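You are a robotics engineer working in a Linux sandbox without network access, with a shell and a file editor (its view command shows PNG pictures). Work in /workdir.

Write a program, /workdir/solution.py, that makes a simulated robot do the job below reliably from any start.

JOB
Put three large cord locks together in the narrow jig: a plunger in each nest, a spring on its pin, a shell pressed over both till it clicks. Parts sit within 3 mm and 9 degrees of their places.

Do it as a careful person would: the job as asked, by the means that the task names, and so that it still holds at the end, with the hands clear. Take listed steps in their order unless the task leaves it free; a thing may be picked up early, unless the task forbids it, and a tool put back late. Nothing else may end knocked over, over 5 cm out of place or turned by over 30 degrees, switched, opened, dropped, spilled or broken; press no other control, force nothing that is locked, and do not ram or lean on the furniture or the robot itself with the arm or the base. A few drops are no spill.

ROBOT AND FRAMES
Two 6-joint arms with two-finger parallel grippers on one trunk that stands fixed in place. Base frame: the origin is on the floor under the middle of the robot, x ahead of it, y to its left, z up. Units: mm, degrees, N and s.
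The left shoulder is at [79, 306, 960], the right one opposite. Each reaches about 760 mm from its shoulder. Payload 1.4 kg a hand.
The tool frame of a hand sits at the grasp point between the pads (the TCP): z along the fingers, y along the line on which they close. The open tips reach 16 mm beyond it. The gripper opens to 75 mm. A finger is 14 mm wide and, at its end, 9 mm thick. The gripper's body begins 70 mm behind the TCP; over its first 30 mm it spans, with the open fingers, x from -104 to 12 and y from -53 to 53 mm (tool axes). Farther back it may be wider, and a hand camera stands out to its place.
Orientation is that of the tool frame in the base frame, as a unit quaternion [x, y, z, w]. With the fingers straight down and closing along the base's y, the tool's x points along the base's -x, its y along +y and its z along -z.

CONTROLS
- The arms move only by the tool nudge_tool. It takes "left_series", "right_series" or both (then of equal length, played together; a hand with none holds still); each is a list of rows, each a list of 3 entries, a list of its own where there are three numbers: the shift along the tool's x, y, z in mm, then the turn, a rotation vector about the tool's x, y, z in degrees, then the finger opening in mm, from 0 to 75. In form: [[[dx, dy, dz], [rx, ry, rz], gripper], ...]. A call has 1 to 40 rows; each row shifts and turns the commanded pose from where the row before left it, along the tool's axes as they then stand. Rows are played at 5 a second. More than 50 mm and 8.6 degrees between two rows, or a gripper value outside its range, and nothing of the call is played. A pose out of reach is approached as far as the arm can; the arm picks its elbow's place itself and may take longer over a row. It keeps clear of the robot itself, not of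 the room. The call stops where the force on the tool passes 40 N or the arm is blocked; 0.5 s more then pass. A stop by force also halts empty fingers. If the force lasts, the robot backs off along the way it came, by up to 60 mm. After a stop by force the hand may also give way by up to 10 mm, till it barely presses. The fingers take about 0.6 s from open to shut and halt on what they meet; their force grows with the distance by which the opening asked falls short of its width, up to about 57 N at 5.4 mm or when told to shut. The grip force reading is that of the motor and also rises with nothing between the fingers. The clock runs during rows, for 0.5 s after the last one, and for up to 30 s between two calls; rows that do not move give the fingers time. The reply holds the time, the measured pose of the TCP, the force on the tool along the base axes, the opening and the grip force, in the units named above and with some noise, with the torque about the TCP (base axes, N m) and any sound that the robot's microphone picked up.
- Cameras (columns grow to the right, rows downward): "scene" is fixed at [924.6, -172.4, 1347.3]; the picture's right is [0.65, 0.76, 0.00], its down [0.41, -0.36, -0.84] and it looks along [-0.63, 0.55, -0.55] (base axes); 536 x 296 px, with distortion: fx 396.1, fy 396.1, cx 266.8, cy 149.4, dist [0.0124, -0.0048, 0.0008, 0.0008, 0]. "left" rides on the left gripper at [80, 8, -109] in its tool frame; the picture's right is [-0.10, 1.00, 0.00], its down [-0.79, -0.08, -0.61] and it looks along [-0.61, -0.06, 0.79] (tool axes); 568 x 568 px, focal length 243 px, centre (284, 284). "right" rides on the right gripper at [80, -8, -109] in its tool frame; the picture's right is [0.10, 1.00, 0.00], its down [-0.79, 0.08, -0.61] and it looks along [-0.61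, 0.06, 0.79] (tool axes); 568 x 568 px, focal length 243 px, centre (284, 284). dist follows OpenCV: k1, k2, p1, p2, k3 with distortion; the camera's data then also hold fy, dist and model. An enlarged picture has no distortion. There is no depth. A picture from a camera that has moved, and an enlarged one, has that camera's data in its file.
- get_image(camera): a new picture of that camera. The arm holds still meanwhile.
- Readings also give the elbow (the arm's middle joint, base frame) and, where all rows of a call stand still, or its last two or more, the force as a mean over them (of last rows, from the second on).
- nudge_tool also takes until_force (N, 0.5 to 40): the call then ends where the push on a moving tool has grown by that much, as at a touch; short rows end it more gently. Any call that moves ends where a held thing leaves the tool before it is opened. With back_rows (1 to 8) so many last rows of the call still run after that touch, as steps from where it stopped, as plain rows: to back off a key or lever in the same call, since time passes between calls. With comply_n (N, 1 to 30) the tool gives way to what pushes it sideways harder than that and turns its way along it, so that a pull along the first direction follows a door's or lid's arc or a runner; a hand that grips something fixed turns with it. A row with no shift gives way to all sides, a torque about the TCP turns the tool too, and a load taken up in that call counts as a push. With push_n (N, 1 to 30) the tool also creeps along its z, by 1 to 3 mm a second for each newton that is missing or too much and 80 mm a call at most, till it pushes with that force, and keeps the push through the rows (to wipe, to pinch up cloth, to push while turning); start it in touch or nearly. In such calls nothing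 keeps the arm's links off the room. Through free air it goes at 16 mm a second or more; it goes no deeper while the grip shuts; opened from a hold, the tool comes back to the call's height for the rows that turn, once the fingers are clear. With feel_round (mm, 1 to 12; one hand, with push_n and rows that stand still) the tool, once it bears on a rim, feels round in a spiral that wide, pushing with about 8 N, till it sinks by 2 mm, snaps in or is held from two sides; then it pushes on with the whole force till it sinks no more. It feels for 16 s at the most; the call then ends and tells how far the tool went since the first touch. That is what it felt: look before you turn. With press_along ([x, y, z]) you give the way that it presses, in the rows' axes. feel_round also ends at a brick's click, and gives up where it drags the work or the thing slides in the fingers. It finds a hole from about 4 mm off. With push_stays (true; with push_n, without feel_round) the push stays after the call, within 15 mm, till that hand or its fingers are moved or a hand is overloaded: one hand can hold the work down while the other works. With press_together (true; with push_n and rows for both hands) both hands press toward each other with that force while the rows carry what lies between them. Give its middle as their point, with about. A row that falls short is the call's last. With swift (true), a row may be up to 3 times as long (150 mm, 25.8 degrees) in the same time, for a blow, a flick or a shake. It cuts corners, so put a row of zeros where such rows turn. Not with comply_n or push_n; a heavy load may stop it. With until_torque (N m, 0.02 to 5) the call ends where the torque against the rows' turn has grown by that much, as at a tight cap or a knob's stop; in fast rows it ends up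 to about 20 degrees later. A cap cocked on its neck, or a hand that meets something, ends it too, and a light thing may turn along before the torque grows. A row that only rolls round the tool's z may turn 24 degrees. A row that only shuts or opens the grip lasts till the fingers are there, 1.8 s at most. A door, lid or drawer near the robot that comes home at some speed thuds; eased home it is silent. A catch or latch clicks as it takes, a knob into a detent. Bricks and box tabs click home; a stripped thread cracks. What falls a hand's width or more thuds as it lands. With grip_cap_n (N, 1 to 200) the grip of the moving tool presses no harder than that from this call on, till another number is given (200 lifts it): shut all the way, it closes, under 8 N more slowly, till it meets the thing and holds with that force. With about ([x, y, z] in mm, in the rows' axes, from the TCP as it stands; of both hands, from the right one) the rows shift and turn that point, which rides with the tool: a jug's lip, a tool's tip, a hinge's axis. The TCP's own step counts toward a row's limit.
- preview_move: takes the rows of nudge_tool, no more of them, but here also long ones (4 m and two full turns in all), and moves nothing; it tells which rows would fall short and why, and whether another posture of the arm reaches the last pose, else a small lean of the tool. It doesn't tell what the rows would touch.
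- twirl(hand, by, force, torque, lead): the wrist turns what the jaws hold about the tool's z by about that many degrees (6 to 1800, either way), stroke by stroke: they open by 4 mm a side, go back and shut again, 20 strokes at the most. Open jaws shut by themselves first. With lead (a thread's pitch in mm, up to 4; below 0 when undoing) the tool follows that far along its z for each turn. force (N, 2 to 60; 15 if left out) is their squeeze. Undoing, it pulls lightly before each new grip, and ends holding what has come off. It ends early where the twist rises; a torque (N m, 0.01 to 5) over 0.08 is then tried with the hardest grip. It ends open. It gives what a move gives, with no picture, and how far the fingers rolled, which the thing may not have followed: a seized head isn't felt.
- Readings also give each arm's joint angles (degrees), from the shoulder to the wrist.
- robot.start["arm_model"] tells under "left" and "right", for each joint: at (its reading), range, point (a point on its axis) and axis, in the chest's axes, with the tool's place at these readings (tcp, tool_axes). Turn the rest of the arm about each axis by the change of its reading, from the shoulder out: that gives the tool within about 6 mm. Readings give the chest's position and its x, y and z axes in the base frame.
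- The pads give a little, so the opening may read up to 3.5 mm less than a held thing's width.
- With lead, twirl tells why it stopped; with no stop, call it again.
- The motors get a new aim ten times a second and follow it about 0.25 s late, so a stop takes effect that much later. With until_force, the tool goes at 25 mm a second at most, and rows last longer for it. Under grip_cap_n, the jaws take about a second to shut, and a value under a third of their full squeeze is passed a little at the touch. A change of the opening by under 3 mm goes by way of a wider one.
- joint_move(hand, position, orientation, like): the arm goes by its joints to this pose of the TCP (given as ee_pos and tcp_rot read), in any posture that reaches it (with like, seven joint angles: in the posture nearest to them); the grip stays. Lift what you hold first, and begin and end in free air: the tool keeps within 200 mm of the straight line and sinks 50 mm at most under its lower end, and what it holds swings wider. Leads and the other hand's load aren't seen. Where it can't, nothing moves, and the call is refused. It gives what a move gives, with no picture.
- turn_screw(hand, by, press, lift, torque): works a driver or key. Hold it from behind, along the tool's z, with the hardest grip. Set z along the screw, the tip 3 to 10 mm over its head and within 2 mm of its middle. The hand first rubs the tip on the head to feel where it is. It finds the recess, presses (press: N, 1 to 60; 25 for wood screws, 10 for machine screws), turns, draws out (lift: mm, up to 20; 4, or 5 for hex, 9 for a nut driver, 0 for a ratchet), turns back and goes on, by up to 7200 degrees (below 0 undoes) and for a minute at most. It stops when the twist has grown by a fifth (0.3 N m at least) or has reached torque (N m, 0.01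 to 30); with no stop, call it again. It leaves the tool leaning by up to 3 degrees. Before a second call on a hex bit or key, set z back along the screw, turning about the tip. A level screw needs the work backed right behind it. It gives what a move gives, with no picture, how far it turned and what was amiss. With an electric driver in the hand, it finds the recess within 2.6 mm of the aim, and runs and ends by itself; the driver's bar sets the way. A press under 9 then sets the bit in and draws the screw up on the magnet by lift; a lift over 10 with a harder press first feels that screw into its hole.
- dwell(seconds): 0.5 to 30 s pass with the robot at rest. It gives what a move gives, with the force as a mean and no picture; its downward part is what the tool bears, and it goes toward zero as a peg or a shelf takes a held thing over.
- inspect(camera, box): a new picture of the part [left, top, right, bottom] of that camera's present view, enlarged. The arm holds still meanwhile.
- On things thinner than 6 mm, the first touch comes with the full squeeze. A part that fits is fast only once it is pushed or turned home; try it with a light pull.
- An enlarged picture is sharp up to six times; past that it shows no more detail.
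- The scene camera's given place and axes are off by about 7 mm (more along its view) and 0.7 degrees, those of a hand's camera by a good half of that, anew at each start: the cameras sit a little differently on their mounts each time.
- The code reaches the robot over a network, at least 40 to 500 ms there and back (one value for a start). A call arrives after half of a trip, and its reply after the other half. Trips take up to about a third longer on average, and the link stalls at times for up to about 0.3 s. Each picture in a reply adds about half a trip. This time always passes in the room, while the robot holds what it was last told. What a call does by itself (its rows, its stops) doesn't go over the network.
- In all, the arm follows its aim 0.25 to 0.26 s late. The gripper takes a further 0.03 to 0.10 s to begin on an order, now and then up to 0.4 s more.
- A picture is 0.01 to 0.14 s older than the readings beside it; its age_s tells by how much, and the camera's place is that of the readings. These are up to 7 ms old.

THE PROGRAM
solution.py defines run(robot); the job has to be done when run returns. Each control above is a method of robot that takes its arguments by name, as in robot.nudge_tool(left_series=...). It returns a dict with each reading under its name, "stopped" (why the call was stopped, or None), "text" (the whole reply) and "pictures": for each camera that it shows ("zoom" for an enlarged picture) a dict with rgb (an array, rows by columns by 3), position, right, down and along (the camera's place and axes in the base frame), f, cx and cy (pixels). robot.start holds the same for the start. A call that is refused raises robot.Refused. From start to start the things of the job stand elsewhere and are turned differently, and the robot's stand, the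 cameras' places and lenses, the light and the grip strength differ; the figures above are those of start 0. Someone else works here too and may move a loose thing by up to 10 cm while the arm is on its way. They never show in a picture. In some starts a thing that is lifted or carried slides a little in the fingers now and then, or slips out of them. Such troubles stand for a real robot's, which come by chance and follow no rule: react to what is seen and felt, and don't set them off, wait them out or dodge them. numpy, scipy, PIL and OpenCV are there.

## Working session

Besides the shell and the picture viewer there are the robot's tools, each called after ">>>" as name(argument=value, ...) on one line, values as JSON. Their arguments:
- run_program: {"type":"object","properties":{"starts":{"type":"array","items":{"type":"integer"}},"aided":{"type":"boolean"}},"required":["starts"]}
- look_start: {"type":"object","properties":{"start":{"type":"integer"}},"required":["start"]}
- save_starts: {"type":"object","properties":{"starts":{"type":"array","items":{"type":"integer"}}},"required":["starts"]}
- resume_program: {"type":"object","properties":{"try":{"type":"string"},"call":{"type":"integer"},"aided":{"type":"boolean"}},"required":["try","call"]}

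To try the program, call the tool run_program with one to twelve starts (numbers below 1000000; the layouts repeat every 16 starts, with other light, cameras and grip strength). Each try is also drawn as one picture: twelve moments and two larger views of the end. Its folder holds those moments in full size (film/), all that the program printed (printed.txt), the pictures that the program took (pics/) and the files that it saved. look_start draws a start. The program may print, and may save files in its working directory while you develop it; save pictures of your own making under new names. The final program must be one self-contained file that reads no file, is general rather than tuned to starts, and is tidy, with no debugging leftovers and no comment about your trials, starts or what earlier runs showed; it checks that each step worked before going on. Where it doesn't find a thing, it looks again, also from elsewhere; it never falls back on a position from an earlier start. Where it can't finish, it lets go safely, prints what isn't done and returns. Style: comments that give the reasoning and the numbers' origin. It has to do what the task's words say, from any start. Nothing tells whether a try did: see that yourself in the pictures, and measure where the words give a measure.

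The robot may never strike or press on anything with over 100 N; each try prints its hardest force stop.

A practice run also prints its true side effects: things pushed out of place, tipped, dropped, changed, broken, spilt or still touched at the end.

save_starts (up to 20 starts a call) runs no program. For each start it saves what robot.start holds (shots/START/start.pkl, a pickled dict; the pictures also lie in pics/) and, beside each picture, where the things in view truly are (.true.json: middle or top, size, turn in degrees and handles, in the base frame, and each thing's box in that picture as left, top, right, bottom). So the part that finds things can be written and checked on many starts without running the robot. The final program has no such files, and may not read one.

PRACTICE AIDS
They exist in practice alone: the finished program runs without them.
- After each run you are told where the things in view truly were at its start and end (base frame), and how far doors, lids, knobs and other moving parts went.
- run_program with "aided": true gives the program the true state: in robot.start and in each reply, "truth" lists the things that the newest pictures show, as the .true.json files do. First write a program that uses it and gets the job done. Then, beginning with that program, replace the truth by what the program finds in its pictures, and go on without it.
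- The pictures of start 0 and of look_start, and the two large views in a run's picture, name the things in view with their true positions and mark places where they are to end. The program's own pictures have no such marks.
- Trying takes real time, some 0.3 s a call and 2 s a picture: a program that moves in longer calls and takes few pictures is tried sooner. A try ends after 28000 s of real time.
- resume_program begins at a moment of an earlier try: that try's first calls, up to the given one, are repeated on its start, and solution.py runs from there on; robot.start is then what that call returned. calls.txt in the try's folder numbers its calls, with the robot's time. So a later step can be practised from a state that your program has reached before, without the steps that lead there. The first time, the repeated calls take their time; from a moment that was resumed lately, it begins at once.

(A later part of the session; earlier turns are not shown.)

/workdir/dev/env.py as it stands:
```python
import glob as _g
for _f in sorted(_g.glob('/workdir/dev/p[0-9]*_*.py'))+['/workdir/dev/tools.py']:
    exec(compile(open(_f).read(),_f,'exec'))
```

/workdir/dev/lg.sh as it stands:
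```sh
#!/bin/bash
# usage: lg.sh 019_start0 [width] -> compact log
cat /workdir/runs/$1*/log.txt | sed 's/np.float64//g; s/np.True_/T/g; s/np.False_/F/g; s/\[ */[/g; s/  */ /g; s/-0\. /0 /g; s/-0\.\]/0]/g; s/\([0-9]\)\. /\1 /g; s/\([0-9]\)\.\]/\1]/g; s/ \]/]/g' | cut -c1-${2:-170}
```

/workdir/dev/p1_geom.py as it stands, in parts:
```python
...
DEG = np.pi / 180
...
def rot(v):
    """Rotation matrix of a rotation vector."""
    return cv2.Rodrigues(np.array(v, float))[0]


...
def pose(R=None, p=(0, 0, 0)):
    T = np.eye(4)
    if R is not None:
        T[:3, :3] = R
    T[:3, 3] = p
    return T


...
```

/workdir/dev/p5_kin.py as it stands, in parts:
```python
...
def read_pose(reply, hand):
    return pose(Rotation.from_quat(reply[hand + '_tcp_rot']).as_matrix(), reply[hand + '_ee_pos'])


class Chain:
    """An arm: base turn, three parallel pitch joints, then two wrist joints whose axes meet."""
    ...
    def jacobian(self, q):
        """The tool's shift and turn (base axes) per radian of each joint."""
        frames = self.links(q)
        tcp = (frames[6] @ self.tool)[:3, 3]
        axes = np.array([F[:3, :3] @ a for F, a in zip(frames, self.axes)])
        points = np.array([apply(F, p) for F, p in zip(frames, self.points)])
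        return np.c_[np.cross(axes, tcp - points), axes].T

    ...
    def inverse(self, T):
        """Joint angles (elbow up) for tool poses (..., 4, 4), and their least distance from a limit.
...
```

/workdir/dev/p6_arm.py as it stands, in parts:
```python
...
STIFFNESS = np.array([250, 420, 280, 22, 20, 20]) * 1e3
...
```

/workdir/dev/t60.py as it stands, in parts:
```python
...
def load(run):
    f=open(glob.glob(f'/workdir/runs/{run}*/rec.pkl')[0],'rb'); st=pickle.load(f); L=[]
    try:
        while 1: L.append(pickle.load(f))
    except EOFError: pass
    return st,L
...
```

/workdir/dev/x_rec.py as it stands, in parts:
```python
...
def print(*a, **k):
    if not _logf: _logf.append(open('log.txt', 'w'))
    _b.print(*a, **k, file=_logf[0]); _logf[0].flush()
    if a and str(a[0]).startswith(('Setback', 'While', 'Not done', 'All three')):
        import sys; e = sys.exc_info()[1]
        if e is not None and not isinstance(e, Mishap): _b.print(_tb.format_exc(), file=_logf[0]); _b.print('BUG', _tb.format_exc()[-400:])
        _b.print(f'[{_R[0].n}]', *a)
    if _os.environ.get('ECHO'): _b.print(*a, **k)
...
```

```bash
cd /workdir/dev; ./lg.sh 022_start8 150 | grep -v "obs " | sed -n '200,520p'; cat t60.py
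```

```text
 at 10.0 miss [0.8 -2.5 0.3 0.1 0.2 0] F [0.5 -0.3 3] 
 at 10.0 miss [-0.9 -1 -0.8 -0.1 0.2 0.2] F [-6 1.3 1.8] 
 at 10.0 miss [-0.1 -0.6 -1.1 -0.1 0.1 0.2] F [-8.1 2.1 1] 
 at 1.0 miss [0.1 -0.1 1.7 -0.1 0.6 0.3] F [-3.2 0.9 3.6] 
 grip 472 14.9 14.7 
 seek shell 0.3 [6.2 0.6 -9 -0.5 -35.3 -2] cpu 1.1
 seek plunger 0.97 [-0.4 -0.1 -3.9 0 0.1 0.4] cpu 1.0
 spring? False [0.01 0.01 0.04 0 0 0 0]
 examine 475 2 [('plunger', True, False, '[-0.4 -0.1 0.1]')]
FETCH spring 1 t=639 call 475
 grasp left cost 0.0 (seat 0.0) [-109.4 -269.7 8.5] axis [0.9 0.5 0] tilt 18 rough False cpu 1
 fix 477 left 0.96
 confirm 481 spring [-109.1 -269.9 8.6] up [0 0 1] doubt 0.0 nest None home False moved [0.1 -0.3 0.2]
 grasp left cost 0.0 (seat 0.0) [-109.1 -269.9 8.6] axis [0.9 0.5 0] tilt 18 rough False cpu 0
 at 11.4 miss [-0.9 1.8 0.9 0 -0.3 -0.4] F [0.1 0.3 2.9] 
 at 0.0 miss [0.5 0 0 0 -0.3 -0.2] F [0.6 0 2.5] 
 grip 488 2.0 4.5 
 target t=660 final True [-0.1 0 40.5] up [0 0 1] tilt 14 cpu 0
 fix 493 left 0.9
 at 12.3 miss [1.4 -3.3 0.3 -0.7 2 0.3] F [-2.6 1.2 2.3] 
 at 12.3 miss [-2.3 -3.3 -4.5 1 -0.5 -0.2] F [8.3 -3.4 1.2] 
 at 12.3 miss [0.9 0.3 0.4 -1.2 1.5 -0.5] F [-0.1 -0.6 1] 
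 at 12.3 miss [0.2 -0.5 -1.7 -0.9 1.3 0.2] F [3.9 -0.5 1.6] 
Setback: the spring has slid in the fingers
 fix 512 left 0.94
 target t=684 final True [0 1.3 40.5] up [0 0 1] tilt 17 cpu 0
 fix 516 left 0.91
 seek spring 0.88 [5.9 0.5 -6.9 -0.4 42.1 0.1] cpu 1.0
Setback: the spring has slid in the fingers
 fix 523 left 0.9
 target t=697 final False [130 -270 8.4] up [0 0 1] tilt 57 cpu 12
 fix 527 left 0.95
 at 5.0 miss [-0.8 -1.8 0.5 -0.3 0.8 -0.1] F [-2.3 4.8 2.6] 
 sink 533 5.2 [-4.6 8.5 4.8] None
 grip 534 13.5 13.4 
 confirm 539 spring [133.7 -269.6 3.2] up [0 1 0] doubt 0.0 nest None home False moved [4.3 -1.4 -7.5]
FETCH spring 1 t=725 call 539
 grasp left cost 0.0 (seat 0.0) [-30.3 -179 17.4] axis [0.8 0.6 0] tilt 18 rough False cpu 1
Setback: the left arm did not get there
FETCH spring 1 t=730 call 541
 grasp left cost 1.4 (seat 0.0) [-30.3 -179 17.4] axis [0.9 0.5 0] tilt 36 rough False cpu 1
Setback: the left arm did not get there
FETCH spring 1 t=733 call 543
 grasp left cost 1.7 (seat 0.0) [38.2 -162.2 17.4] axis [0.9 0.5 0] tilt 21 rough False cpu 1
Setback: the left arm did not get there
FETCH spring 2 t=736 call 545
 grasp left cost 3.1 (seat 0.1) [-30.3 -179 17.4] axis [1 0 0] tilt 45 rough False cpu 1
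Setback: the left arm did not get there
FETCH spring 2 t=739 call 547
 grasp left cost 3.9 (seat 0.1) [38.2 -162.2 17.4] axis [0.8 0.6 0] tilt 42 rough False cpu 1
Setback: the left arm did not get there
FETCH spring 2 t=742 call 549
 grasp right cost 4.9 (seat 0.1) [-30.3 -179 17.4] axis [0.6 0.8 0] tilt 51 rough False cpu 1
Setback: the left arm did not get there
 grip 551 45.2 45.0 
FETCH spring 2 t=747 call 552
 grasp left cost 6.0 (seat 0.1) [38.2 -162.2 17.4] axis [0.5 0.9 0] tilt 51 rough False cpu 1
 fix 554 left 0.91
 confirm 558 spring [38.7 -162.2 17.4] up [0 0 1] doubt 0.0 nest None home False moved [0.3 -0.4 0]
 grasp left cost 6.0 (seat 0.1) [38.7 -162.2 17.4] axis [0.5 0.9 0] tilt 51 rough False cpu 0
 at 13.2 miss [-0.6 -1.3 0.9 0.1 -0.2 -0.6] F [-0.4 -0.1 3.7] 
 at 0.0 miss [-0.7 -2.8 -0.2 0.3 -0.3 -0.7] F [-0.5 1.8 3.3] 
 at 0.0 miss [-0.2 -0.6 -0.8 0.3 -0.1 -0.2] F [-3.2 2 2.1] 
 grip 568 2.0 4.2 
 target t=767 final True [68.1 -0.1 40.7] up [0 0 1] tilt 53 cpu 0
 fix 573 left 0.93
 at 12.3 miss [2.5 -3.3 0.1 -0.6 -2.2 -0.3] F [-1 -0.8 3.1] 
 at 12.3 miss [1.8 -1.3 1 1.1 0.7 -0.3] F [-7.3 1.8 1.2] 
 at 12.3 miss [-0.3 -0.4 0.3 0 -0.4 0.3] F [0.9 0 1.2] 
 at 4.5 miss [0.7 -0.9 2 -1.6 0.1 0] F [-2 0.2 2.4] 
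 grip 588 13.2 13.3 
 seek shell 0.24 [8.1 -0.9 -5.7 0.8 -5.5 -4.2] cpu 1.1
 seek plunger 0.92 [-0.1 0.1 -3.9 -0.3 0.5 0.2] cpu 1.0
 spring? True [0.99 0.99 0.95 0 0.01 0 0]
 examine 591 2 [('plunger', True, False, '[0 0.1 0.2]'), ('spring', True, False, '[0 0.2 0.2]')]
FETCH shell 2 t=795 call 591
 grasp left cost 1.3 (seat 1.3) [28.6 -228.8 14] axis [0 -1 0] tilt 25 rough False cpu 0
 fix 593 left 0.96
 confirm 597 shell [28.9 -228.8 14.5] up [0.1 0 1] doubt 0.0 nest None home False moved [0.2 -0.3 0.5]
 grasp left cost 1.3 (seat 1.3) [28.9 -228.8 14.5] axis [0 -1 0] tilt 24 rough False cpu 0
 at 22.8 miss [-1.2 2.1 -0.4 -0.4 -0.4 -0.5] F [-0.9 0.6 2.5] 
 at 0.0 miss [2.5 0.2 2 -0.3 0.3 -0.6] F [2.3 -0.4 0.4] 
 at 0.0 miss [-0.9 0 -0.4 -0.5 0 -0.4] F [-4.8 5.7 1.1] 
 grip 607 7.0 11.8 
 target t=820 final True [68.5 0.2 38.6] up [0 0 1] tilt 29 cpu 0
 fix 612 left 0.89
 spring? True [1 1 0.99 0.01 0.11 0.13 0.11]
 spring? None [0.65 0.67 0.7 0.05 0.06 0.02 0.05]
 at 27.4 miss [1.1 -2.2 1.7 0.5 -2.1 -0.6] F [0.3 -0.1 2] 
 spring? True [1 0.99 0.99 0.02 0.26 0.2 0.06]
 at 27.4 miss [5.2 -1.3 2.2 -0.3 0.9 -0.6] F [-9.5 3.4 0.4] 
 spring? None [0.53 0.52 0.5 0.03 0.21 0.03 0.07]
 at 27.4 miss [-0.2 -1 2 -0.1 0.7 -0.4] F [-2.8 0.8 2.5] 
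 spring? None [0 0 0 0 0 0.01 0]
 at 27.4 miss [-1.1 -0.2 -2.9 0.2 0.4 -0.4] F [2.9 -1.6 0.2] 
 spring? None [0 0 0 0 0 0.01 0]
 at 27.4 miss [-1.1 -0.9 -2.3 -0.2 0.1 0.3] F [3.7 -1.8 1.1] 
 spring? None [0.82 0.77 0.73 0 0.04 0.05 0.04]
 at 27.4 miss [1.8 0.4 1.9 0 -0.4 0.4] F [-8 2.3 1.2] 
 at 18.4 miss [0.2 -0.4 2.7 -0.3 0 0.6] F [1.3 -0.6 2.5] 
 spring? None [0.21 0.2 0.22 0.01 0.03 0.01 0.01]
 at 27.4 miss [0.1 -1.9 0.1 0.1 0 -0.4] F [0.5 0.5 1.6] 
 spring? None [0.63 0.59 0.58 0.02 0.11 0.06 0.05]
 at 27.4 miss [1 -1.6 1.5 0 0.1 -0.4] F [-0.6 0.7 2.3] 
 spring? None [0 0 0 0 0.01 0.01 0.01]
 at 27.4 miss [-0.1 0.3 -3.1 0.4 -0.1 0] F [7.6 -2.9 0.9] 
Setback: the hand did not get to its place
 fix 646 left 0.88
 target t=868 final True [68.2 -0.2 38.6] up [0 0 1] tilt 30 cpu 0
 spring? True [1 1 0.99 0.04 0.29 0.06 0.08]
 spring? True [0.98 0.98 0.98 0 0.13 0.04 0.01]
 at 27.4 miss [1.8 -0.9 3.3 0.4 -0.7 -0.2] F [-0.5 1 2.3] 
 spring? None [0 0 0 0 0 0 0]
 at 27.4 miss [-2.5 -1.5 -3.7 -0.1 0.5 -0.1] F [3.3 -0.9 -0.5] 
 spring? None [0.49 0.5 0.51 0.03 0.06 0.04 0.05]
 at 27.4 miss [0.6 -0.1 1.4 0 -0.3 0] F [2 -1.6 1.7] 
 at 18.4 miss [4.4 -0.6 3.4 0.4 -0.8 -0.3] F [1.8 0.6 2.3] 
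 spring? True [0.79 0.83 0.78 0.01 0.15 0.04 0.04]
 at 27.4 miss [1.3 -0.6 2.4 0 0.1 -0.2] F [-2.4 0.6 2.4] 
 spring? None [0.02 0.01 0.03 0.01 0 0.03 0.02]
 at 27.4 miss [-0.9 -1.3 -0.8 -0.1 0.4 -0.3] F [-1.9 1.8 2] 
 spring? None [0 0 0 0.01 0 0 0]
 at 27.4 miss [-0.8 1.5 -4.4 0.2 0 -0.1] F [6.3 -2.3 -0.2] 
 spring? None [0.38 0.34 0.28 0.01 0.04 0.03 0.04]
 at 27.4 miss [0.3 -0.6 0.9 0.2 -0.4 -0.2] F [-7.1 3.4 0.9] 
 at 18.4 miss [6 0.7 5.2 1.9 -1.3 -0.3] F [6.7 -1.8 5.7] 
 spring? None [0.37 0.34 0.33 0 0.02 0.03 0.03]
 at 27.4 miss [1.2 1.4 0.5 -0.1 -0.6 -0.6] F [-11.6 4.4 0] 
 spring? None [0 0 0 0 0 0.01 0]
 at 27.4 miss [-1.1 -1.7 -2.8 -0.5 0.2 0.4] F [8.4 -2.9 2.6] 
 spring? None [0.28 0.32 0.27 0.01 0.13 0.07 0.02]
 at 27.4 miss [-0.5 -0.3 1.4 -0.6 0.2 0.6] F [-11.5 4.3 0.2] 
 at 18.4 miss [-1.4 -0.5 1.8 -0.3 0.2 -0.1] F [-0.2 0.2 2.5] 
 at 18.4 miss [-1.6 -0.8 -3.6 -0.3 0.4 -0.2] F [3.7 -0.6 -0.1] 
 at 18.4 miss [0.7 -0.1 1.3 -0.1 -0.3 -0.3] F [-6.4 2.8 0.7] 
 at 11.5 miss [0.9 0 2.4 0 -0.1 -0.4] F [-0.2 0.5 2.8] 
 at 18.4 miss [2.3 -0.3 1.1 0 -3 -0.4] F [-5.6 2.6 1.5] 
 at 18.4 miss [9.8 -0.4 4.3 -1 -0.2 -0.8] F [7.7 -2.7 5.5] 
 spring? None [0.18 0.15 0.3 0.06 0.04 0.11 0.05]
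 at 27.4 miss [-1 -2.6 0.9 0.3 1.6 -0.3] F [-1.9 1.1 1.9] 
Setback: the hand did not get to its place
 fix 709 left 0.87
 target t=945 final False [-95 -270 14] up [0 0 1] tilt 30 cpu 9
 fix 713 left 0.9
 seek shell 0.3 [0 0 -0.1 0.1 0.2 -0.2] cpu 0.8
 at 5.0 miss [-0.5 -0.2 1.3 0.1 0 0.4] F [0.7 0 2.2] 
 sink 719 6.0 [-0.5 1.2 7.2] None
 grip 720 20.8 20.8 
 confirm 725 shell [-93.5 -271.1 14.3] up [0.1 0 1] doubt 0.0 nest None home False moved [-0.3 -2 -0.4]
FETCH spring 0 t=970 call 725
 grasp left cost 6.0 (seat 0.0) [-30.3 -179 17.4] axis [-0.9 0.5 0] tilt 15 rough False cpu 1
 fix 727 left 0.96
 confirm 731 spring [-30.1 -178.7 17.4] up [0 0 1] doubt 0.0 nest None home False moved [0.3 0 0]
 grasp left cost 6.0 (seat 0.0) [-30.1 -178.7 17.4] axis [-0.9 0.5 0] tilt 15 rough False cpu 0
 at 11.2 miss [0.5 -0.4 1.5 0.1 -0.3 0.2] F [-0.3 1.2 2] 
 at 0.0 miss [-2.4 -1 1.5 0 -0.4 -0.2] F [-0.7 -0.6 2.9] 
 at 0.0 miss [0.1 0.4 -0.6 0 -0.7 0] F [0.4 0 3.1] 
 grip 741 2.0 3.9 
 target t=992 final True [-67.8 0.3 40.4] up [0 0 1] tilt 14 cpu 0
 fix 746 left 0.93
 at 12.3 miss [-1 -0.2 0.7 1.1 1.5 -0.4] F [-0.9 1.5 2.2] 
 at 12.3 miss [-1 -1.3 0.8 0.8 0.8 -0.2] F [-3.6 0.6 2.2] 
 at 12.3 miss [-0.2 -0.2 0.7 0.7 1.8 0.1] F [-0.1 -0.1 2.3] 
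 at 4.5 miss [-0.4 -0.1 0.5 -0.1 0.7 0.3] F [-1.2 0.1 2.6] 
 grip 761 12.9 13.3 
 seek shell 0.22 [7 -0.8 -3.6 -3 6.7 -0.4] cpu 1.1
 seek plunger 0.95 [0.4 -0.3 -4 -1.1 -0.8 0.2] cpu 1.0
 spring? True [1 0.99 0.93 0 0 0.14 0.08]
 examine 764 0 [('plunger', True, False, '[0.3 -0.3 -0.1]'), ('spring', True, False, '[0.3 0 -0.1]')]
FETCH shell 0 t=1018 call 764
 grasp left cost 1.3 (seat 1.3) [-147.9 -129 14] axis [0 -1 0] tilt 18 rough False cpu 0
 fix 766 left 0.93
 confirm 770 shell [-147.5 -128.9 14.3] up [0.1 0 1] doubt 0.0 nest None home False moved [0.4 -0.2 0.2]
 grasp left cost 1.3 (seat 1.3) [-147.5 -128.9 14.3] axis [0 -1 0] tilt 18 rough False cpu 0
 at 22.5 miss [1.4 0.4 1.4 -0.3 0.2 -0.3] F [-1.3 0.3 2.7] 
 at 0.0 miss [-0.7 -0.2 -0.5 -0.4 -0.3 -0.6] F [0.6 1.1 2.4] 
 grip 777 7.0 11.7 
 target t=1038 final True [-68.2 -0.1 38.3] up [0 0 1] tilt 25 cpu 0
 fix 782 left 0.92
 spring? True [1 1 0.98 0 0 0 0]
 spring? None [0.02 0.06 0.13 0.09 0.04 0 0]
 at 27.4 miss [0.9 -2.1 1 0.1 -0.6 -0.6] F [-0.4 0 2.7] 
 spring? None [0.05 0.04 0.05 0.02 0.08 0.01 0]
 at 27.4 miss [1.3 -0.6 0.9 0 0 -0.3] F [-0.6 -0.5 2.6] 
Setback: the plunger is not where it should be
 fix 795 left 0.91
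 target t=1056 final False [-200 -105 14] up [0 0 1] tilt 24 cpu 9
 fix 799 left 0.96
 at 5.0 miss [0.2 0.8 0.1 0.7 0.2 0.1] F [-0.1 -0.8 3.1] 
 sink 805 4.7 [-1.1 0.3 4.4] None
 grip 806 20.7 20.8 
 confirm 811 shell [-198.5 -104.2 14.4] up [0.1 0 1] doubt 0.0 nest None home False moved [0.3 -2 -0.6]
 fix 814 right 0.96
 seek shell 0.33 [9 1.3 -2.4 0.7 -13 -0.7] cpu 0.8
 seek plunger 0.92 [0.3 0.1 -4.4 0.2 -0.2 -0.1] cpu 0.7
 spring? True [0.98 0.99 0.97 0 0 0 0]
 examine 816 0 [('plunger', True, False, '[0.3 0.1 -0.4]'), ('spring', True, False, '[0.3 0.1 -0.4]')]
FETCH shell 0 t=1093 call 816
 grasp left cost 1.1 (seat 1.1) [-198.5 -104.2 14.4] axis [0 -1 0] tilt 15 rough False cpu 0
 fix 819 left 0.96
 confirm 823 shell [-198.8 -104.4 14.2] up [0.1 0 1] doubt 0.0 nest None home False moved [-0.3 0 -0.2]
 grasp left cost 1.1 (seat 1.1) [-198.8 -104.4 14.2] axis [0 -1 0] tilt 16 rough False cpu 0
 at 22.3 miss [-2 -0.1 -1 -0.6 -0.7 -0.2] F [0.4 0.5 3.1] 
 at 0.0 miss [0 0.5 -0.2 -0.1 -0.2 -0.7] F [-1.2 -0.4 2.9] 
 grip 830 7.0 11.9 
 target t=1122 final True [-68.2 0.1 38] up [0 0 1] tilt 22 cpu 0
 fix 835 left 0.92
 spring? True [1 1 0.93 0 0 0 0]
 spring? None [0.14 0.14 0.12 0.04 0.08 0.01 0.01]
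 at 27.4 miss [2.2 -0.7 2 0.7 0 0.1] F [-0.9 1.5 2.1] 
 spring? None [0 0 0 0 0 0 0]
 at 27.4 miss [0.7 -1.4 0 -0.4 -0.3 0.2] F [-0.6 0.2 1.2] 
 spring? None [0 0 0 0.01 0 0.02 0.01]
 at 27.4 miss [0.6 0 0.7 -0.3 -0.5 0.5] F [0 0.1 1.9] 
 at 18.4 miss [0.3 -1.7 0 -0.8 -0.2 0.2] F [-0.3 0.6 2.9] 
 at 18.4 miss [0 -0.4 -0.1 0.1 0.1 0.6] F [-0.4 0.7 2.3] 
 at 11.5 miss [0.3 -0.4 -0.6 -0.2 0.3 0.2] F [0.3 -0.4 1.7] 
 at 4.0 miss [0 -0.6 0.2 -0.2 -0.3 -0.4] F [-1.1 0.4 2.5] 
 grip 859 0 11.3 
 sink 860 1.3 [-4.7 2.3 1.7] None
 bear 861 10 [-0.8 0.3 8.1] snap
 bear 862 0 [-6.3 1.6 0.9] None
 grip 863 20.3 20.6 
 seek shell 1.0 [-0.3 0 -3.8 -0.4 -1 0.7] cpu 1.1
 examine 866 0 [('shell', True, True, '[-0.2 0 0.2]'), ('plunger', True, False, '[0.1 -0.1 -0.2]'), ('spring', True, False, '[0.3 0.1 -0.4]')]
FETCH spring 1 t=1167 call 866
 grasp left cost 6.5 (seat 0.0) [133.7 -269.6 3.2] axis [1 0 0] tilt 51 rough False cpu 1
 fix 868 left 0.95
 confirm 872 spring [133.2 -269.9 3.1] up [0 1 0] doubt 0.0 nest None home False moved [-0.5 0.1 -0.2]
 grasp left cost 6.7 (seat 0.0) [133.2 -269.9 3.1] axis [1 0 0] tilt 51 rough False cpu 0
 at 9.1 miss [0.6 0 1 0.1 -0.3 0.1] F [-4.8 10.8 3.1] 
 at 0.0 miss [-4 -3 -0.8 0.4 -0.7 0] F [-0.5 0.2 2.8] 
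 at 9.1 miss [-1.2 2.9 3.1 -0.4 -0.6 0] F [-4.9 10.5 2.1] 
Setback: the spring is not where it should be
FETCH spring 1 t=1191 call 885
 grasp right cost 9.5 (seat 0.0) [133.3 -270.4 3.1] axis [1 0 0] tilt 50 rough False cpu 13
 fix 888 right 0.99
 confirm 892 spring [127.8 -264.1 3] up [0 1 0] doubt 0.0 nest None home False moved [0.5 8.3 -0.1]
 grasp right cost 9.7 (seat 0.0) [127.8 -264.1 3] axis [1 0 0] tilt 51 rough False cpu 0
 fix 894 right 0.97
 at 9.0 miss [-0.4 1.8 0.8 -0.1 -0.2 -0.2] F [-2.2 -0.7 1.9] 
 at 9.0 miss [-3.8 0.7 0.5 0 -0.4 0] F [-3.4 -1.3 3.5] 
 at 9.0 miss [0.9 -0.7 0.4 0.2 0 -0.2] F [-1.8 -1.2 3] 
 at 0.0 miss [-0.6 -1.2 -2.5 0.6 0.4 -0.8] F [-13.4 -4.9 19.9] 
 at 9.0 miss [0.5 1.5 0 0 -0.2 -0.6] F [0.7 1.7 3.4] 
 at 9.0 miss [0.1 -0.3 -0.2 0.2 -0.1 -0.5] F [-0.2 1.8 3.5] 
 at 0.0 miss [-0.9 -2.7 -2.1 0.3 0.4 -0.5] F [-14.3 -3.7 22] 
 at 9.0 miss [0.1 -0.8 0.1 -0.2 0.1 -0.3] F [-3.5 -0.9 2.4] 
 at 0.0 miss [-0.7 -0.9 -2.2 -0.1 0.6 -0.5] F [-8.9 -3.1 14.2] 
 at 9.0 miss [0 0.5 0.1 -0.3 0.2 -0.5] F [-2.7 -1.7 4.4] 
 at 0.0 miss [-1.1 0.3 -1.5 -0.3 0.3 -0.5] F [-10.2 -1.3 15] 
 at 0.0 miss [-1.2 0.6 -1.3 -0.4 0.2 -0.4] F [-7.4 -1.9 9.5] 
 grip 931 2.0 4.4 
 target t=1255 final False [-65 -225 8.4] up [0 0 -1] tilt 38 cpu 0
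 fix 937 right 0.99
 at 5.0 miss [-0.8 0.5 0.4 0 0.1 0.1] F [-1.3 -4.8 2.3] 
 sink 943 5.1 [-1.9 -6.5 2.1] None
 grip 944 13.4 13.4 
 confirm 949 spring [-65.4 -223.9 8.4] up [0 0 1] doubt 0.0 nest None home False moved [0.2 0 -1.5]
FETCH spring 1 t=1276 call 949
 grasp left cost 0.0 (seat 0.0) [-65.4 -223.9 8.4] axis [0.3 0.9 0] tilt 18 rough False cpu 1
 fix 952 left 0.96
 confirm 956 spring [-64.5 -224 8.5] up [0 0 1] doubt 0.0 nest None home False moved [0.6 -0.7 0.1]
 grasp left cost 0.0 (seat 0.0) [-64.5 -224 8.5] axis [0.3 0.9 0] tilt 18 rough False cpu 0
 at 11.4 miss [-0.8 2 0.4 0 -0.2 -0.1] F [-0.6 0.8 2.7] 
 at 0.0 miss [-1.1 1 -0.9 0.1 -0.4 -0.2] F [-1.4 -0.1 4.1] 
 at 0.0 miss [0 -0.8 0.2 0.2 -0.4 0.2] F [-0.3 0.6 2.6] 
 grip 966 2.0 4.3 
 seek spring 1.0 [1 0.1 -3.8 -0.3 -10.6 0.1] cpu 1.0
 target t=1304 final False [-245 -45 8.4] up [0 0 1] tilt 10 cpu 12
 fix 971 left 0.95
 at 5.0 miss [1.7 -0.8 -0.7 -0.1 -0.5 -0.6] F [-0.6 0.2 2.4] 
 sink 977 4.0 [-0.6 0.2 11.2] None
 grip 978 13.3 13.5 
 confirm 983 spring [-243.1 -46 8.4] up [0 0 1] doubt 0.0 nest None home False moved [-0.2 -1 -2]
FETCH spring 1 t=1333 call 983
 grasp left cost 0.0 (seat 0.0) [-243.1 -46 8.4] axis [0.3 0.9 0] tilt 18 rough False cpu 1
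 fix 985 left 0.94
 confirm 989 spring [-242.4 -46.2 8.4] up [0 0 1] doubt 0.0 nest None home False moved [0.4 -0.6 0.1]
 grasp left cost 0.0 (seat 0.0) [-242.4 -46.2 8.4] axis [0.3 0.9 0] tilt 18 rough False cpu 0
 at 11.4 miss [-1.4 -1.2 0.5 0.2 0.3 -0.2] F [0.3 0.4 2.5] 
 at 0.0 miss [0.3 0 0 0.1 -0.1 -0.5] F [0.2 -0.3 2.8] 
 grip 996 2.0 4.5 
 target t=1352 final True [0.1 0.1 40.7] up [0 0 1] tilt 14 cpu 0
 fix 1001 left 0.93
 at 12.3 miss [0.7 0.7 -0.7 -0.8 0.7 0.3] F [1.8 -1.3 1.9] 
 at 4.5 miss [0.1 -0.4 0 -0.5 0.8 0.2] F [-2.2 0.5 0.8] 
 grip 1010 13.5 13.1 
 seek shell 0.32 [5 0.4 -11.4 -0.6 -7 -3.1] cpu 1.2
 seek plunger 0.91 [-0.2 0.3 -3.9 1.8 -0.5 -0.2] cpu 1.1
 spring? True [1 1 0.99 0.01 0.19 0 0]
 examine 1013 1 [('plunger', True, False, '[-0.1 0.3 0.1]'), ('spring', True, False, '[-0.2 -0.1 0.1]')]
FETCH shell 1 t=1370 call 1013
 grasp left cost 1.5 (seat 1.5) [-93.5 -271.1 14.3] axis [0 -1 0] tilt 18 rough False cpu 0
 fix 1015 left 0.95
 confirm 1019 shell [-93.2 -271.1 14.6] up [0.1 0 1] doubt 0.0 nest None home False moved [0.2 -0.2 0.3]
 grasp left cost 1.5 (seat 1.5) [-93.2 -271.1 14.6] axis [0 -1 0] tilt 19 rough False cpu 0
 at 22.5 miss [1.8 1.4 1 -0.4 0.4 0.1] F [0.4 1.4 2] 
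 at 0.0 miss [0.7 0.3 0.2 0.4 0.3 -0.2] F [-0.6 1.7 3.1] 
 grip 1026 7.0 11.7 
 target t=1391 final True [-0.2 -0.1 38.5] up [0 0 1] tilt 25 cpu 0
 fix 1031 left 0.9
 spring? True [1 1 1 0 0 0.01 0.01]
 spring? None [0.16 0.18 0.25 0.01 0.01 0 0]
 at 27.4 miss [0.8 -2 1.5 0.6 -0.2 -0.6] F [-0.4 -1.3 2.8] 
 spring? None [0.01 0.02 0.06 0.04 0.03 0 0]
 at 27.4 miss [0.2 -1.4 0.9 0.7 0 -0.5] F [-4 1.7 1.6] 
 spring? None [0.01 0 0 0.03 0.01 0.02 0.02]
 at 27.4 miss [0 0.3 0.4 0.4 0 -0.2] F [-5 1.2 0.8] 
 at 18.4 miss [-0.4 0.2 0.5 0.5 0 -0.2] F [-0.8 0.1 2.2] 
 at 11.5 miss [0.4 0.5 0.9 0.5 0.2 -0.1] F [-0.3 0.5 2.4] 
Setback: the plunger is not where it should be
 fix 1053 left 0.9
 target t=1425 final False [-200 -105 14] up [0 0 1] tilt 25 cpu 15
 fix 1057 left 0.94
 at 5.0 miss [1 0.8 0 0.1 -0.1 -0.1] F [0.1 -0.2 2.2] 
 sink 1063 4.7 [0.9 -0.3 4.8] None
 grip 1064 20.7 20.7 
 confirm 1069 shell [-197.6 -105.2 14.3] up [0.1 0 1] doubt 0.0 nest None home False moved [0.1 -2.5 -0.2]
 fix 1072 right 0.95
 seek shell 0.26 [5.3 0.3 -7.4 1.3 -19.7 -1.9] cpu 1.3
from env import *
def load(run):
    f=open(glob.glob(f'/workdir/runs/{run}*/rec.pkl')[0],'rb'); st=pickle.load(f); L=[]
    try:
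        while 1: L.append(pickle.load(f))
    except EOFError: pass
    return st,L
if __name__=='__main__':
  for run,lo,hi in(('019_start0',150,260),('020_start0',150,200),('020_start13',140,180),('021_start13',90,120)):
    st,L=load(run); ch=Chain(st,'left'); print(run)
    ref=None; cmd=None
    for n,(nm,k,r) in enumerate(L,1):
        if nm!='nudge_tool' or 'left_series' not in k: continue
        if cmd is None: cmd=read_pose(st,'left')
        for s,t,g in k['left_series']: cmd=cmd@pose(rot(np.array(t)*DEG),s)
        T=read_pose(r,'left'); q=ch.inverse(T)[0]; d=ch.inverse(cmd)[0]-q; F=np.array(r['left_ft_force'])
        if F[2]<4: ref=d
        elif lo<=n<=hi:
            J=ch.jacobian(q); print(n,F,'dq',(d-ref)/DEG,'dz',(J[:3]@(d-ref)).round(1),'lever',J[2].round(),'compl',round((J[2]**2/STIFFNESS).sum(),2))
```

```bash
cd /workdir/dev; cat env.py; cat > t62.py <<'E'
from t60 import *
import sys
run=sys.argv[1]; lo,hi=int(sys.argv[2]),int(sys.argv[3])
st,L=load(run)
pickle.dump((dict((k,v) for k,v in st.items() if k!='pictures'),[(nm,k,{a:b for a,b in r.items() if a!='pictures'}) for nm,k,r in L]),open(f'slim_{run}.pkl','wb'))
print(L[60][2]['text'])
E
OMP_NUM_THREADS=1 python t62.py 022_start8 600 710; OMP_NUM_THREADS=1 python t62.py 022_start0 600 710 | head -3; ls -la slim*
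```

```text
import glob as _g
for _f in sorted(_g.glob('/workdir/dev/p[0-9]*_*.py'))+['/workdir/dev/tools.py']:
    exec(compile(open(_f).read(),_f,'exec'))
5.87 times; it has an f, cx and cy of its own
4.09 times; it has an f, cx and cy of its own
-rw-r--r-- 1 agent agent 3179920 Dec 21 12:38 slim_022_start0.pkl
-rw-r--r-- 1 agent agent 4060049 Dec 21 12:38 slim_022_start8.pkl
```

```bash
cd /workdir/dev; cat > t63.py <<'E'
from env import *
import sys
run=sys.argv[1]; lo,hi=int(sys.argv[2]),int(sys.argv[3]); hand=sys.argv[4] if len(sys.argv)>4 else 'left'
st,L=pickle.load(open(f'slim_{run}.pkl','rb')); ch=Chain(st,hand)
cmd=read_pose(st,hand)
np.set_printoptions(precision=2,suppress=True,linewidth=250)
lastq=lastc=None
for n,(nm,k,r) in enumerate(L,1):
    if nm!='nudge_tool' or hand+'_series' not in k: continue
    cs=[]
    for s,t,g in k[hand+'_series']: cmd=cmd@pose(rot(np.array(t)*DEG),s); cs.append(ch.inverse(cmd)[0])
    T=read_pose(r,hand); q=ch.inverse(T)[0]; c=cs[-1]
    W=np.r_[r[hand+'_ft_force'],np.array(r[hand+'_ft_torque'])*1000]; tau=ch.jacobian(q).T@W
    if lo<=n<=hi and lastq is not None:
        print(n,len(cs),'dc',(c-lastc)/DEG,'dq',(q-lastq)/DEG,'c-q',(c-q)/DEG,'tau/K',-tau/STIFFNESS/DEG, 'F',W[:3])
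    lastq,lastc=q,c
print(q/DEG)
E
OMP_NUM_THREADS=1 python t63.py 022_start8 608 708; python - <<'E'
import pickle
st,L=pickle.load(open('/workdir/dev/slim_022_start8.pkl','rb'))
for n in (619,622,540,541): print(n,L[n-1][0],L[n-1][2]['text'][:1500],'\n')
E
```

```text
608 10 dc [ 2.01 -1.35 -7.44  8.63 -0.69  1.83] dq [-0.02 -3.62 -1.54  5.29 -0.05 -0.11] c-q [-215.74  -47.09   33.17   64.58    8.61 -135.75] tau/K [ 0.05 -0.18 -0.07  0.67 -0.28  0.2 ] F [ 1.5 -0.9 -3.3]
611 13 dc [ 24.74  38.84 -47.56   2.11 -18.87  42.15] dq [-24.11  14.7  -33.44  14.34  -3.76  -1.41] c-q [-166.9   -22.95   19.04   52.35   -6.5   -92.19] tau/K [-0.01 -0.25 -0.66 -7.39  0.05 -0.61] F [-11.4   5.   -0.7]
615 6 dc [-0.47 -1.82  5.69 -5.49 -1.3  -0.49] dq [ 0.55 -0.2   3.22 -3.36  1.52 -0.2 ] c-q [-167.92  -24.57   21.51   50.22   -9.32  -92.49] tau/K [ 0.01  0.15  0.14  0.39  0.15 -0.1 ] F [ 0.3 -0.1  2. ]
618 4 dc [ 1.07  0.11 -0.04  0.66  2.05  1.08] dq [-0.04  4.49 -9.17  6.31 -0.46  0.07] c-q [-166.8   -28.94   30.64   44.56   -6.81  -91.47] tau/K [-0.1  -0.16 -0.48 -6.14  0.31 -0.73] F [-9.5  3.4  0.4]
621 4 dc [-0.95  0.64 -0.85  0.41 -1.23 -0.98] dq [-0.21 -3.43  6.84 -4.19 -0.09 -0.16] c-q [-167.55  -24.88   22.95   49.16   -7.94  -92.29] tau/K [-0.04  0.13  0.   -1.44  0.1  -0.3 ] F [-2.8  0.8  2.5]
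624 4 dc [-0.26  0.14 -0.03 -0.03 -0.48 -0.32] dq [-0.11 -0.82  2.76 -2.56 -0.05 -0.02] c-q [-167.7   -23.92   20.16   51.69   -8.37  -92.59] tau/K [-0.02  0.07  0.18  1.82 -0.04 -0.05] F [ 2.9 -1.6  0.2]
627 4 dc [-0.03  0.12 -0.29  0.16 -0.17  1.59] dq [-0.02 -0.19  0.23  0.01 -0.03  0.78] c-q [-167.71  -23.61   19.64   51.83   -8.51  -91.78] tau/K [-0.02  0.15  0.28  2.47 -0.1   0.26] F [ 3.7 -1.8  1.1]
630 4 dc [ 0.14 -0.04 -0.21  0.22 -0.02  0.12] dq [-0.01  0.05 -0.76  0.11  0.02  0.1 ] c-q [-167.56  -23.7    20.19   51.93   -8.54  -91.77] tau/K [-0.15 -0.06 -0.35 -4.63  0.47 -0.45] F [-8.   2.3  1.2]
633 5 dc [-0.25 -0.13  2.3  -2.09  0.21 -0.23] dq [-0.03  0.48  0.88 -0.89 -0.08  0.15] c-q [-167.79  -24.31   21.61   50.74   -8.25  -92.15] tau/K [-0.    0.21  0.24  1.26  0.06  0.06] F [ 1.3 -0.6  2.5]
636 5 dc [ 0.17 -0.89 -0.4   1.46  0.06 -1.9 ] dq [ 0.41 -0.56 -0.43  1.02 -0.02 -0.92] c-q [-168.03  -24.64   21.63   51.18   -8.17  -93.14] tau/K [ 0.1   0.12  0.11  0.29 -0.36 -0.06] F [0.5 0.5 1.6]
639 4 dc [ 0.05  0.04 -0.09  0.03 -0.01  0.07] dq [ 0.06  0.5  -1.35  0.97  0.16  0.06] c-q [-168.04  -25.1    22.89   50.24   -8.34  -93.13] tau/K [ 0.06  0.15  0.1  -0.16 -0.24 -0.03] F [-0.6  0.7  2.3]
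642 4 dc [-0.08  1.02 -1.44  0.23 -0.14  0.35] dq [-0.39 -0.35  1.63 -1.59  0.02  0.01] c-q [-167.73  -23.73   19.81   52.06   -8.51  -92.78] tau/K [ 0.07  0.21  0.48  4.8  -0.35  0.38] F [ 7.6 -2.9  0.9]
645 6 dc [ 0.4   0.75 -6.39  5.51  0.15  0.45] dq [-0.05 -0.73 -2.69  3.64 -0.14 -0.04] c-q [-167.28  -22.26   16.11   53.92   -8.21  -92.29] tau/K [ 0.02 -0.21 -0.14  0.31 -0.27  0.01] F [ 1.1 -0.4 -3.2]
651 6 dc [-0.34 -1.83  7.54 -5.3  -0.51 -1.  ] dq [ 0.46  0.45  2.14 -3.23  0.01  0.05] c-q [-168.08  -24.54   21.51   51.85   -8.73  -93.34] tau/K [ 0.11  0.15  0.1  -0.2  -0.4  -0.13] F [-0.5  1.   2.3]
654 4 dc [ 0.11  0.99 -1.17 -0.11  0.52  0.69] dq [-0.45  0.77 -0.52  0.99 -0.14 -0.13] c-q [-167.52  -24.32   20.86   50.74   -8.08  -92.52] tau/K [ 0.08  0.02  0.13  1.72 -0.48  0.09] F [ 3.3 -0.9 -0.5]
657 4 dc [ 0.1   0.02 -0.35  0.31 -0.32  0.03] dq [ 0.02 -0.03 -0.73  0.16  0.1  -0.04] c-q [-167.45  -24.26   21.24   50.9    -8.5   -92.45] tau/K [-0.07  0.16  0.23  1.59  0.35 -0.16] F [ 2.  -1.6  1.7]
660 5 dc [-0.13 -1.1   3.66 -2.3   0.28 -0.54] dq [ 0.53  0.19  1.51 -2.56  0.14 -0.01] c-q [-168.11  -25.56   23.38   51.16   -8.35  -92.99] tau/K [ 0.18  0.21  0.24  1.45 -0.5   0.12] F [1.8 0.6 2.3]
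663 5 dc [ 0.05  1.2  -3.57  2.09  0.39  0.64] dq [-0.5   0.09 -2.27  3.18 -0.13 -0.04] c-q [-167.56  -24.45   22.08   50.06   -7.83  -92.31] tau/K [-0.05  0.14  0.03 -0.97  0.28 -0.3 ] F [-2.4  0.6  2.4]
666 4 dc [-0.14  0.01  0.22 -0.2   0.01 -0.13] dq [0.01 0.13 0.26 0.08 0.01 0.01] c-q [-167.71  -24.56   22.04   49.79   -7.83  -92.45] tau/K [ 0.13  0.1  -0.01 -1.29 -0.36 -0.23] F [-1.9  1.8  2. ]
669 4 dc [-0.02  0.15 -0.25  0.08 -0.16  0.01] dq [-0.13 -0.41  1.58 -1.78 -0.06 -0.04] c-q [-167.6   -24.     20.21   51.65   -7.93  -92.4 ] tau/K [ 0.07  0.11  0.34  3.91 -0.33  0.29] F [ 6.3 -2.3 -0.2]
672 4 dc [ 0.08 -0.99  1.27 -0.08  0.13 -0.35] dq [ 0.36 -0.27 -0.44  0.69  0.09 -0.03] c-q [-167.88  -24.73   21.92   50.88   -7.89  -92.72] tau/K [ 0.03 -0.08 -0.35 -4.5  -0.   -0.44] F [-7.1  3.4  0.9]
675 5 dc [-0.09 -0.41  2.53 -2.03  0.26 -0.18] dq [ 0.14  0.71  0.15 -1.92 -0.   -0.12] c-q [-168.11  -25.85   24.3    50.77   -7.63  -92.78] tau/K [ 0.16  0.56  0.73  5.02 -0.37  0.37] F [ 6.7 -1.8  5.7]
678 5 dc [ 0.44  2.74 -5.9   3.9   0.33  1.1 ] dq [-0.78  1.05 -3.66  4.32 -0.9  -0.03] c-q [-166.89  -24.16   22.05   50.35   -6.39  -91.65] tau/K [-0.1  -0.23 -0.63 -7.34  0.37 -0.58] F [-11.6   4.4   0. ]
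681 4 dc [ 0.04 -2.23  3.32 -2.53  0.4   1.62] dq [ 0.59 -0.01  0.42  0.14  0.69  1.2 ] c-q [-167.44  -26.38   24.95   47.68   -6.68  -91.22] tau/K [ 0.1   0.36  0.63  5.75 -0.38  0.62] F [ 8.4 -2.9  2.6]
684 4 dc [ 0.03  1.03 -1.88  0.63 -0.28  0.42] dq [-0.43 -0.06 -0.59  0.45  0.02  0.06] c-q [-166.98  -25.28   23.66   47.87   -6.98  -90.86] tau/K [-0.11 -0.21 -0.62 -7.32  0.5  -0.57] F [-11.5   4.3   0.2]
687 5 dc [-0.32 -1.3   4.03 -2.37 -0.11 -2.63] dq [ 0.39 -0.24  2.5  -2.32 -0.   -0.88] c-q [-167.69  -26.34   25.2    47.81   -7.09  -92.61] tau/K [ 0.02  0.18  0.14  0.16  0.22 -0.22] F [-0.2  0.2  2.5]
690 4 dc [-0.04 -0.05  0.3  -0.21 -0.29 -0.12] dq [ 0.06  0.3   0.34 -0.63  0.12 -0.08] c-q [-167.79  -26.69   25.16   48.23   -7.5   -92.66] tau/K [ 0.15  0.05  0.17  1.94 -0.46  0.03] F [ 3.7 -0.6 -0.1]
693 4 dc [ 0.02 -0.06 -0.11  0.19 -0.15 -0.04] dq [-0.01 -0.36 -0.01 -0.12 -0.03 -0.05] c-q [-167.76  -26.39   25.06   48.54   -7.62  -92.65] tau/K [-0.01 -0.09 -0.33 -4.11  0.29 -0.44] F [-6.4  2.8  0.7]
696 4 dc [-0.1  -0.08  1.56 -1.45  0.15 -0.1 ] dq [-0.01  0.64  0.01 -0.52 -0.03 -0.12] c-q [-167.85  -27.11   26.61   47.61   -7.44  -92.62] tau/K [ 0.05  0.2   0.15  0.1   0.03 -0.14] F [-0.2  0.5  2.8]
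699 5 dc [ 0.06 -0.01 -1.27  1.28 -0.07  0.03] dq [ 0.12 -0.25 -0.72  0.86  0.04  0.01] c-q [-167.91  -26.87   26.05   48.04   -7.55  -92.61] tau/K [ 0.01 -0.01 -0.24 -3.49  0.15 -0.41] F [-5.6  2.6  1.5]
702 4 dc [ 1.14 -1.3   1.97 -2.33  2.41  1.66] dq [ 0.34  4.46 -9.72  5.98  0.93  0.02] c-q [-167.1   -32.63   37.74   39.73   -6.07  -90.96] tau/K [ 0.11  0.57  0.74  5.68 -0.19  0.35] F [ 7.7 -2.7  5.5]
705 6 dc [-0.8  -0.58 -1.4   1.75 -2.02 -1.22] dq [ 0.21 -5.01  8.45 -3.44  0.87 -0.01] c-q [-168.11  -28.2    27.9    44.91   -8.96  -92.17] tau/K [ 0.03  0.1   0.01 -1.05  0.   -0.11] F [-1.9  1.1  1.9]
708 5 dc [ 0.36  0.59 -5.81  5.11  0.18  0.4 ] dq [ 0.01 -0.56 -2.29  2.76 -0.01 -0.09] c-q [-167.77  -27.05   24.37   47.27   -8.77  -91.68] tau/K [ 0.12 -0.2  -0.04  1.77 -0.39  0.18] F [ 3.9 -0.8 -3.6]
[-50.48 -11.32  95.88  78.52  90.67   0.84]
619 inspect 3.81 times; it has an f, cx and cy of its own 

622 inspect 3.86 times; it has an f, cx and cy of its own 

540 nudge_tool time: 729.7
left_ee_pos: [439.8, -179.3, 814.8]
left_tcp_rot: [0.004, 0.876, -0.002, 0.482]
left_ft_force: [2.4, -1.2, -2.6]
left_ft_torque: [-0.02, -0.01, 0.0]
left_width: 17.4
left_grip_force: 0.1
left_joint angles: [61.2, 64.9, 0.0, 55.5, 22.0, 137.4, 43.7]
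left_elbow: [185.7, 73.2, 1074.2]
left hand out of reach, approached as far as the arm can: row 2 (row 2: the arm would meet the other arm; short by 14.0 mm and 0.0 degrees)
right_ee_pos: [215.2, -114.3, 1060.2]
right_tcp_rot: [-0.415, 0.898, 0.056, 0.133]
right_ft_force: [0.4, 0.6, -0.1]
right_ft_torque: [0.04, -0.04, 0.02]
right_width: 39.2
right_grip_force: 0.1
right_joint angles: [50.5, -9.2, 0.0, 93.9, 78.9, 90.8, 0.8]
right_elbow: [46.7, -316.9, 1222.7]
left joints allow a turn about the tool's z of: [0.0, 0.0]
chest position: [0.0, -0.1, 960.1]
chest axes: [[1.0, 0.0, 0.0], [0.0, 1.0, 0.0], [0.0, 0.0, 1.0]] 

541 nudge_tool time: 730.5
left_ee_pos: [439.9, -179.4, 814.9]
left_tcp_rot: [0.004, 0.876, -0.002, 0.482]
left_ft_force: [0.6, -0.6, -3.2]
left_ft_torque: [-0.03, -0.03, -0.02]
left_width: 17.4
left_grip_force: 0.0
left_joint angles: [61.2, 64.9, 0.0, 55.5, 22.0, 137.4, 43.7]
left_elbow: [185.7, 73.2, 1074.2]
left hand out of reach, approached as far as the arm can: row 1 (row 1: the arm would meet the other arm; short by 10.0 mm and 0.0 degrees)
right_ee_pos: [215.2, -114.3, 1060.2]
right_tcp_rot: [-0.415, 0.898, 0.056, 0.133]
right_ft_force: [-0.1, 0.0, 0.0]
right_ft_torque: [0.03, -0.04, 0.03]
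right_width: 39.2
right_grip_force: 0.1
right_joint angles: [50.5, -9.3, 0.0, 93.9, 78.9, 90.8, 0.8]
right_elbow: [46.7, -316.9, 1222.7]
left joints allow a turn about the tool's z of: [0.0, 0.0]
chest position: [0.0, -0.1, 960.1]
chest axes: [[1.0, 0.0, 0.0], [0.0, 1.0, 0.0], [0.0, 0.0, 1.0]] 
```

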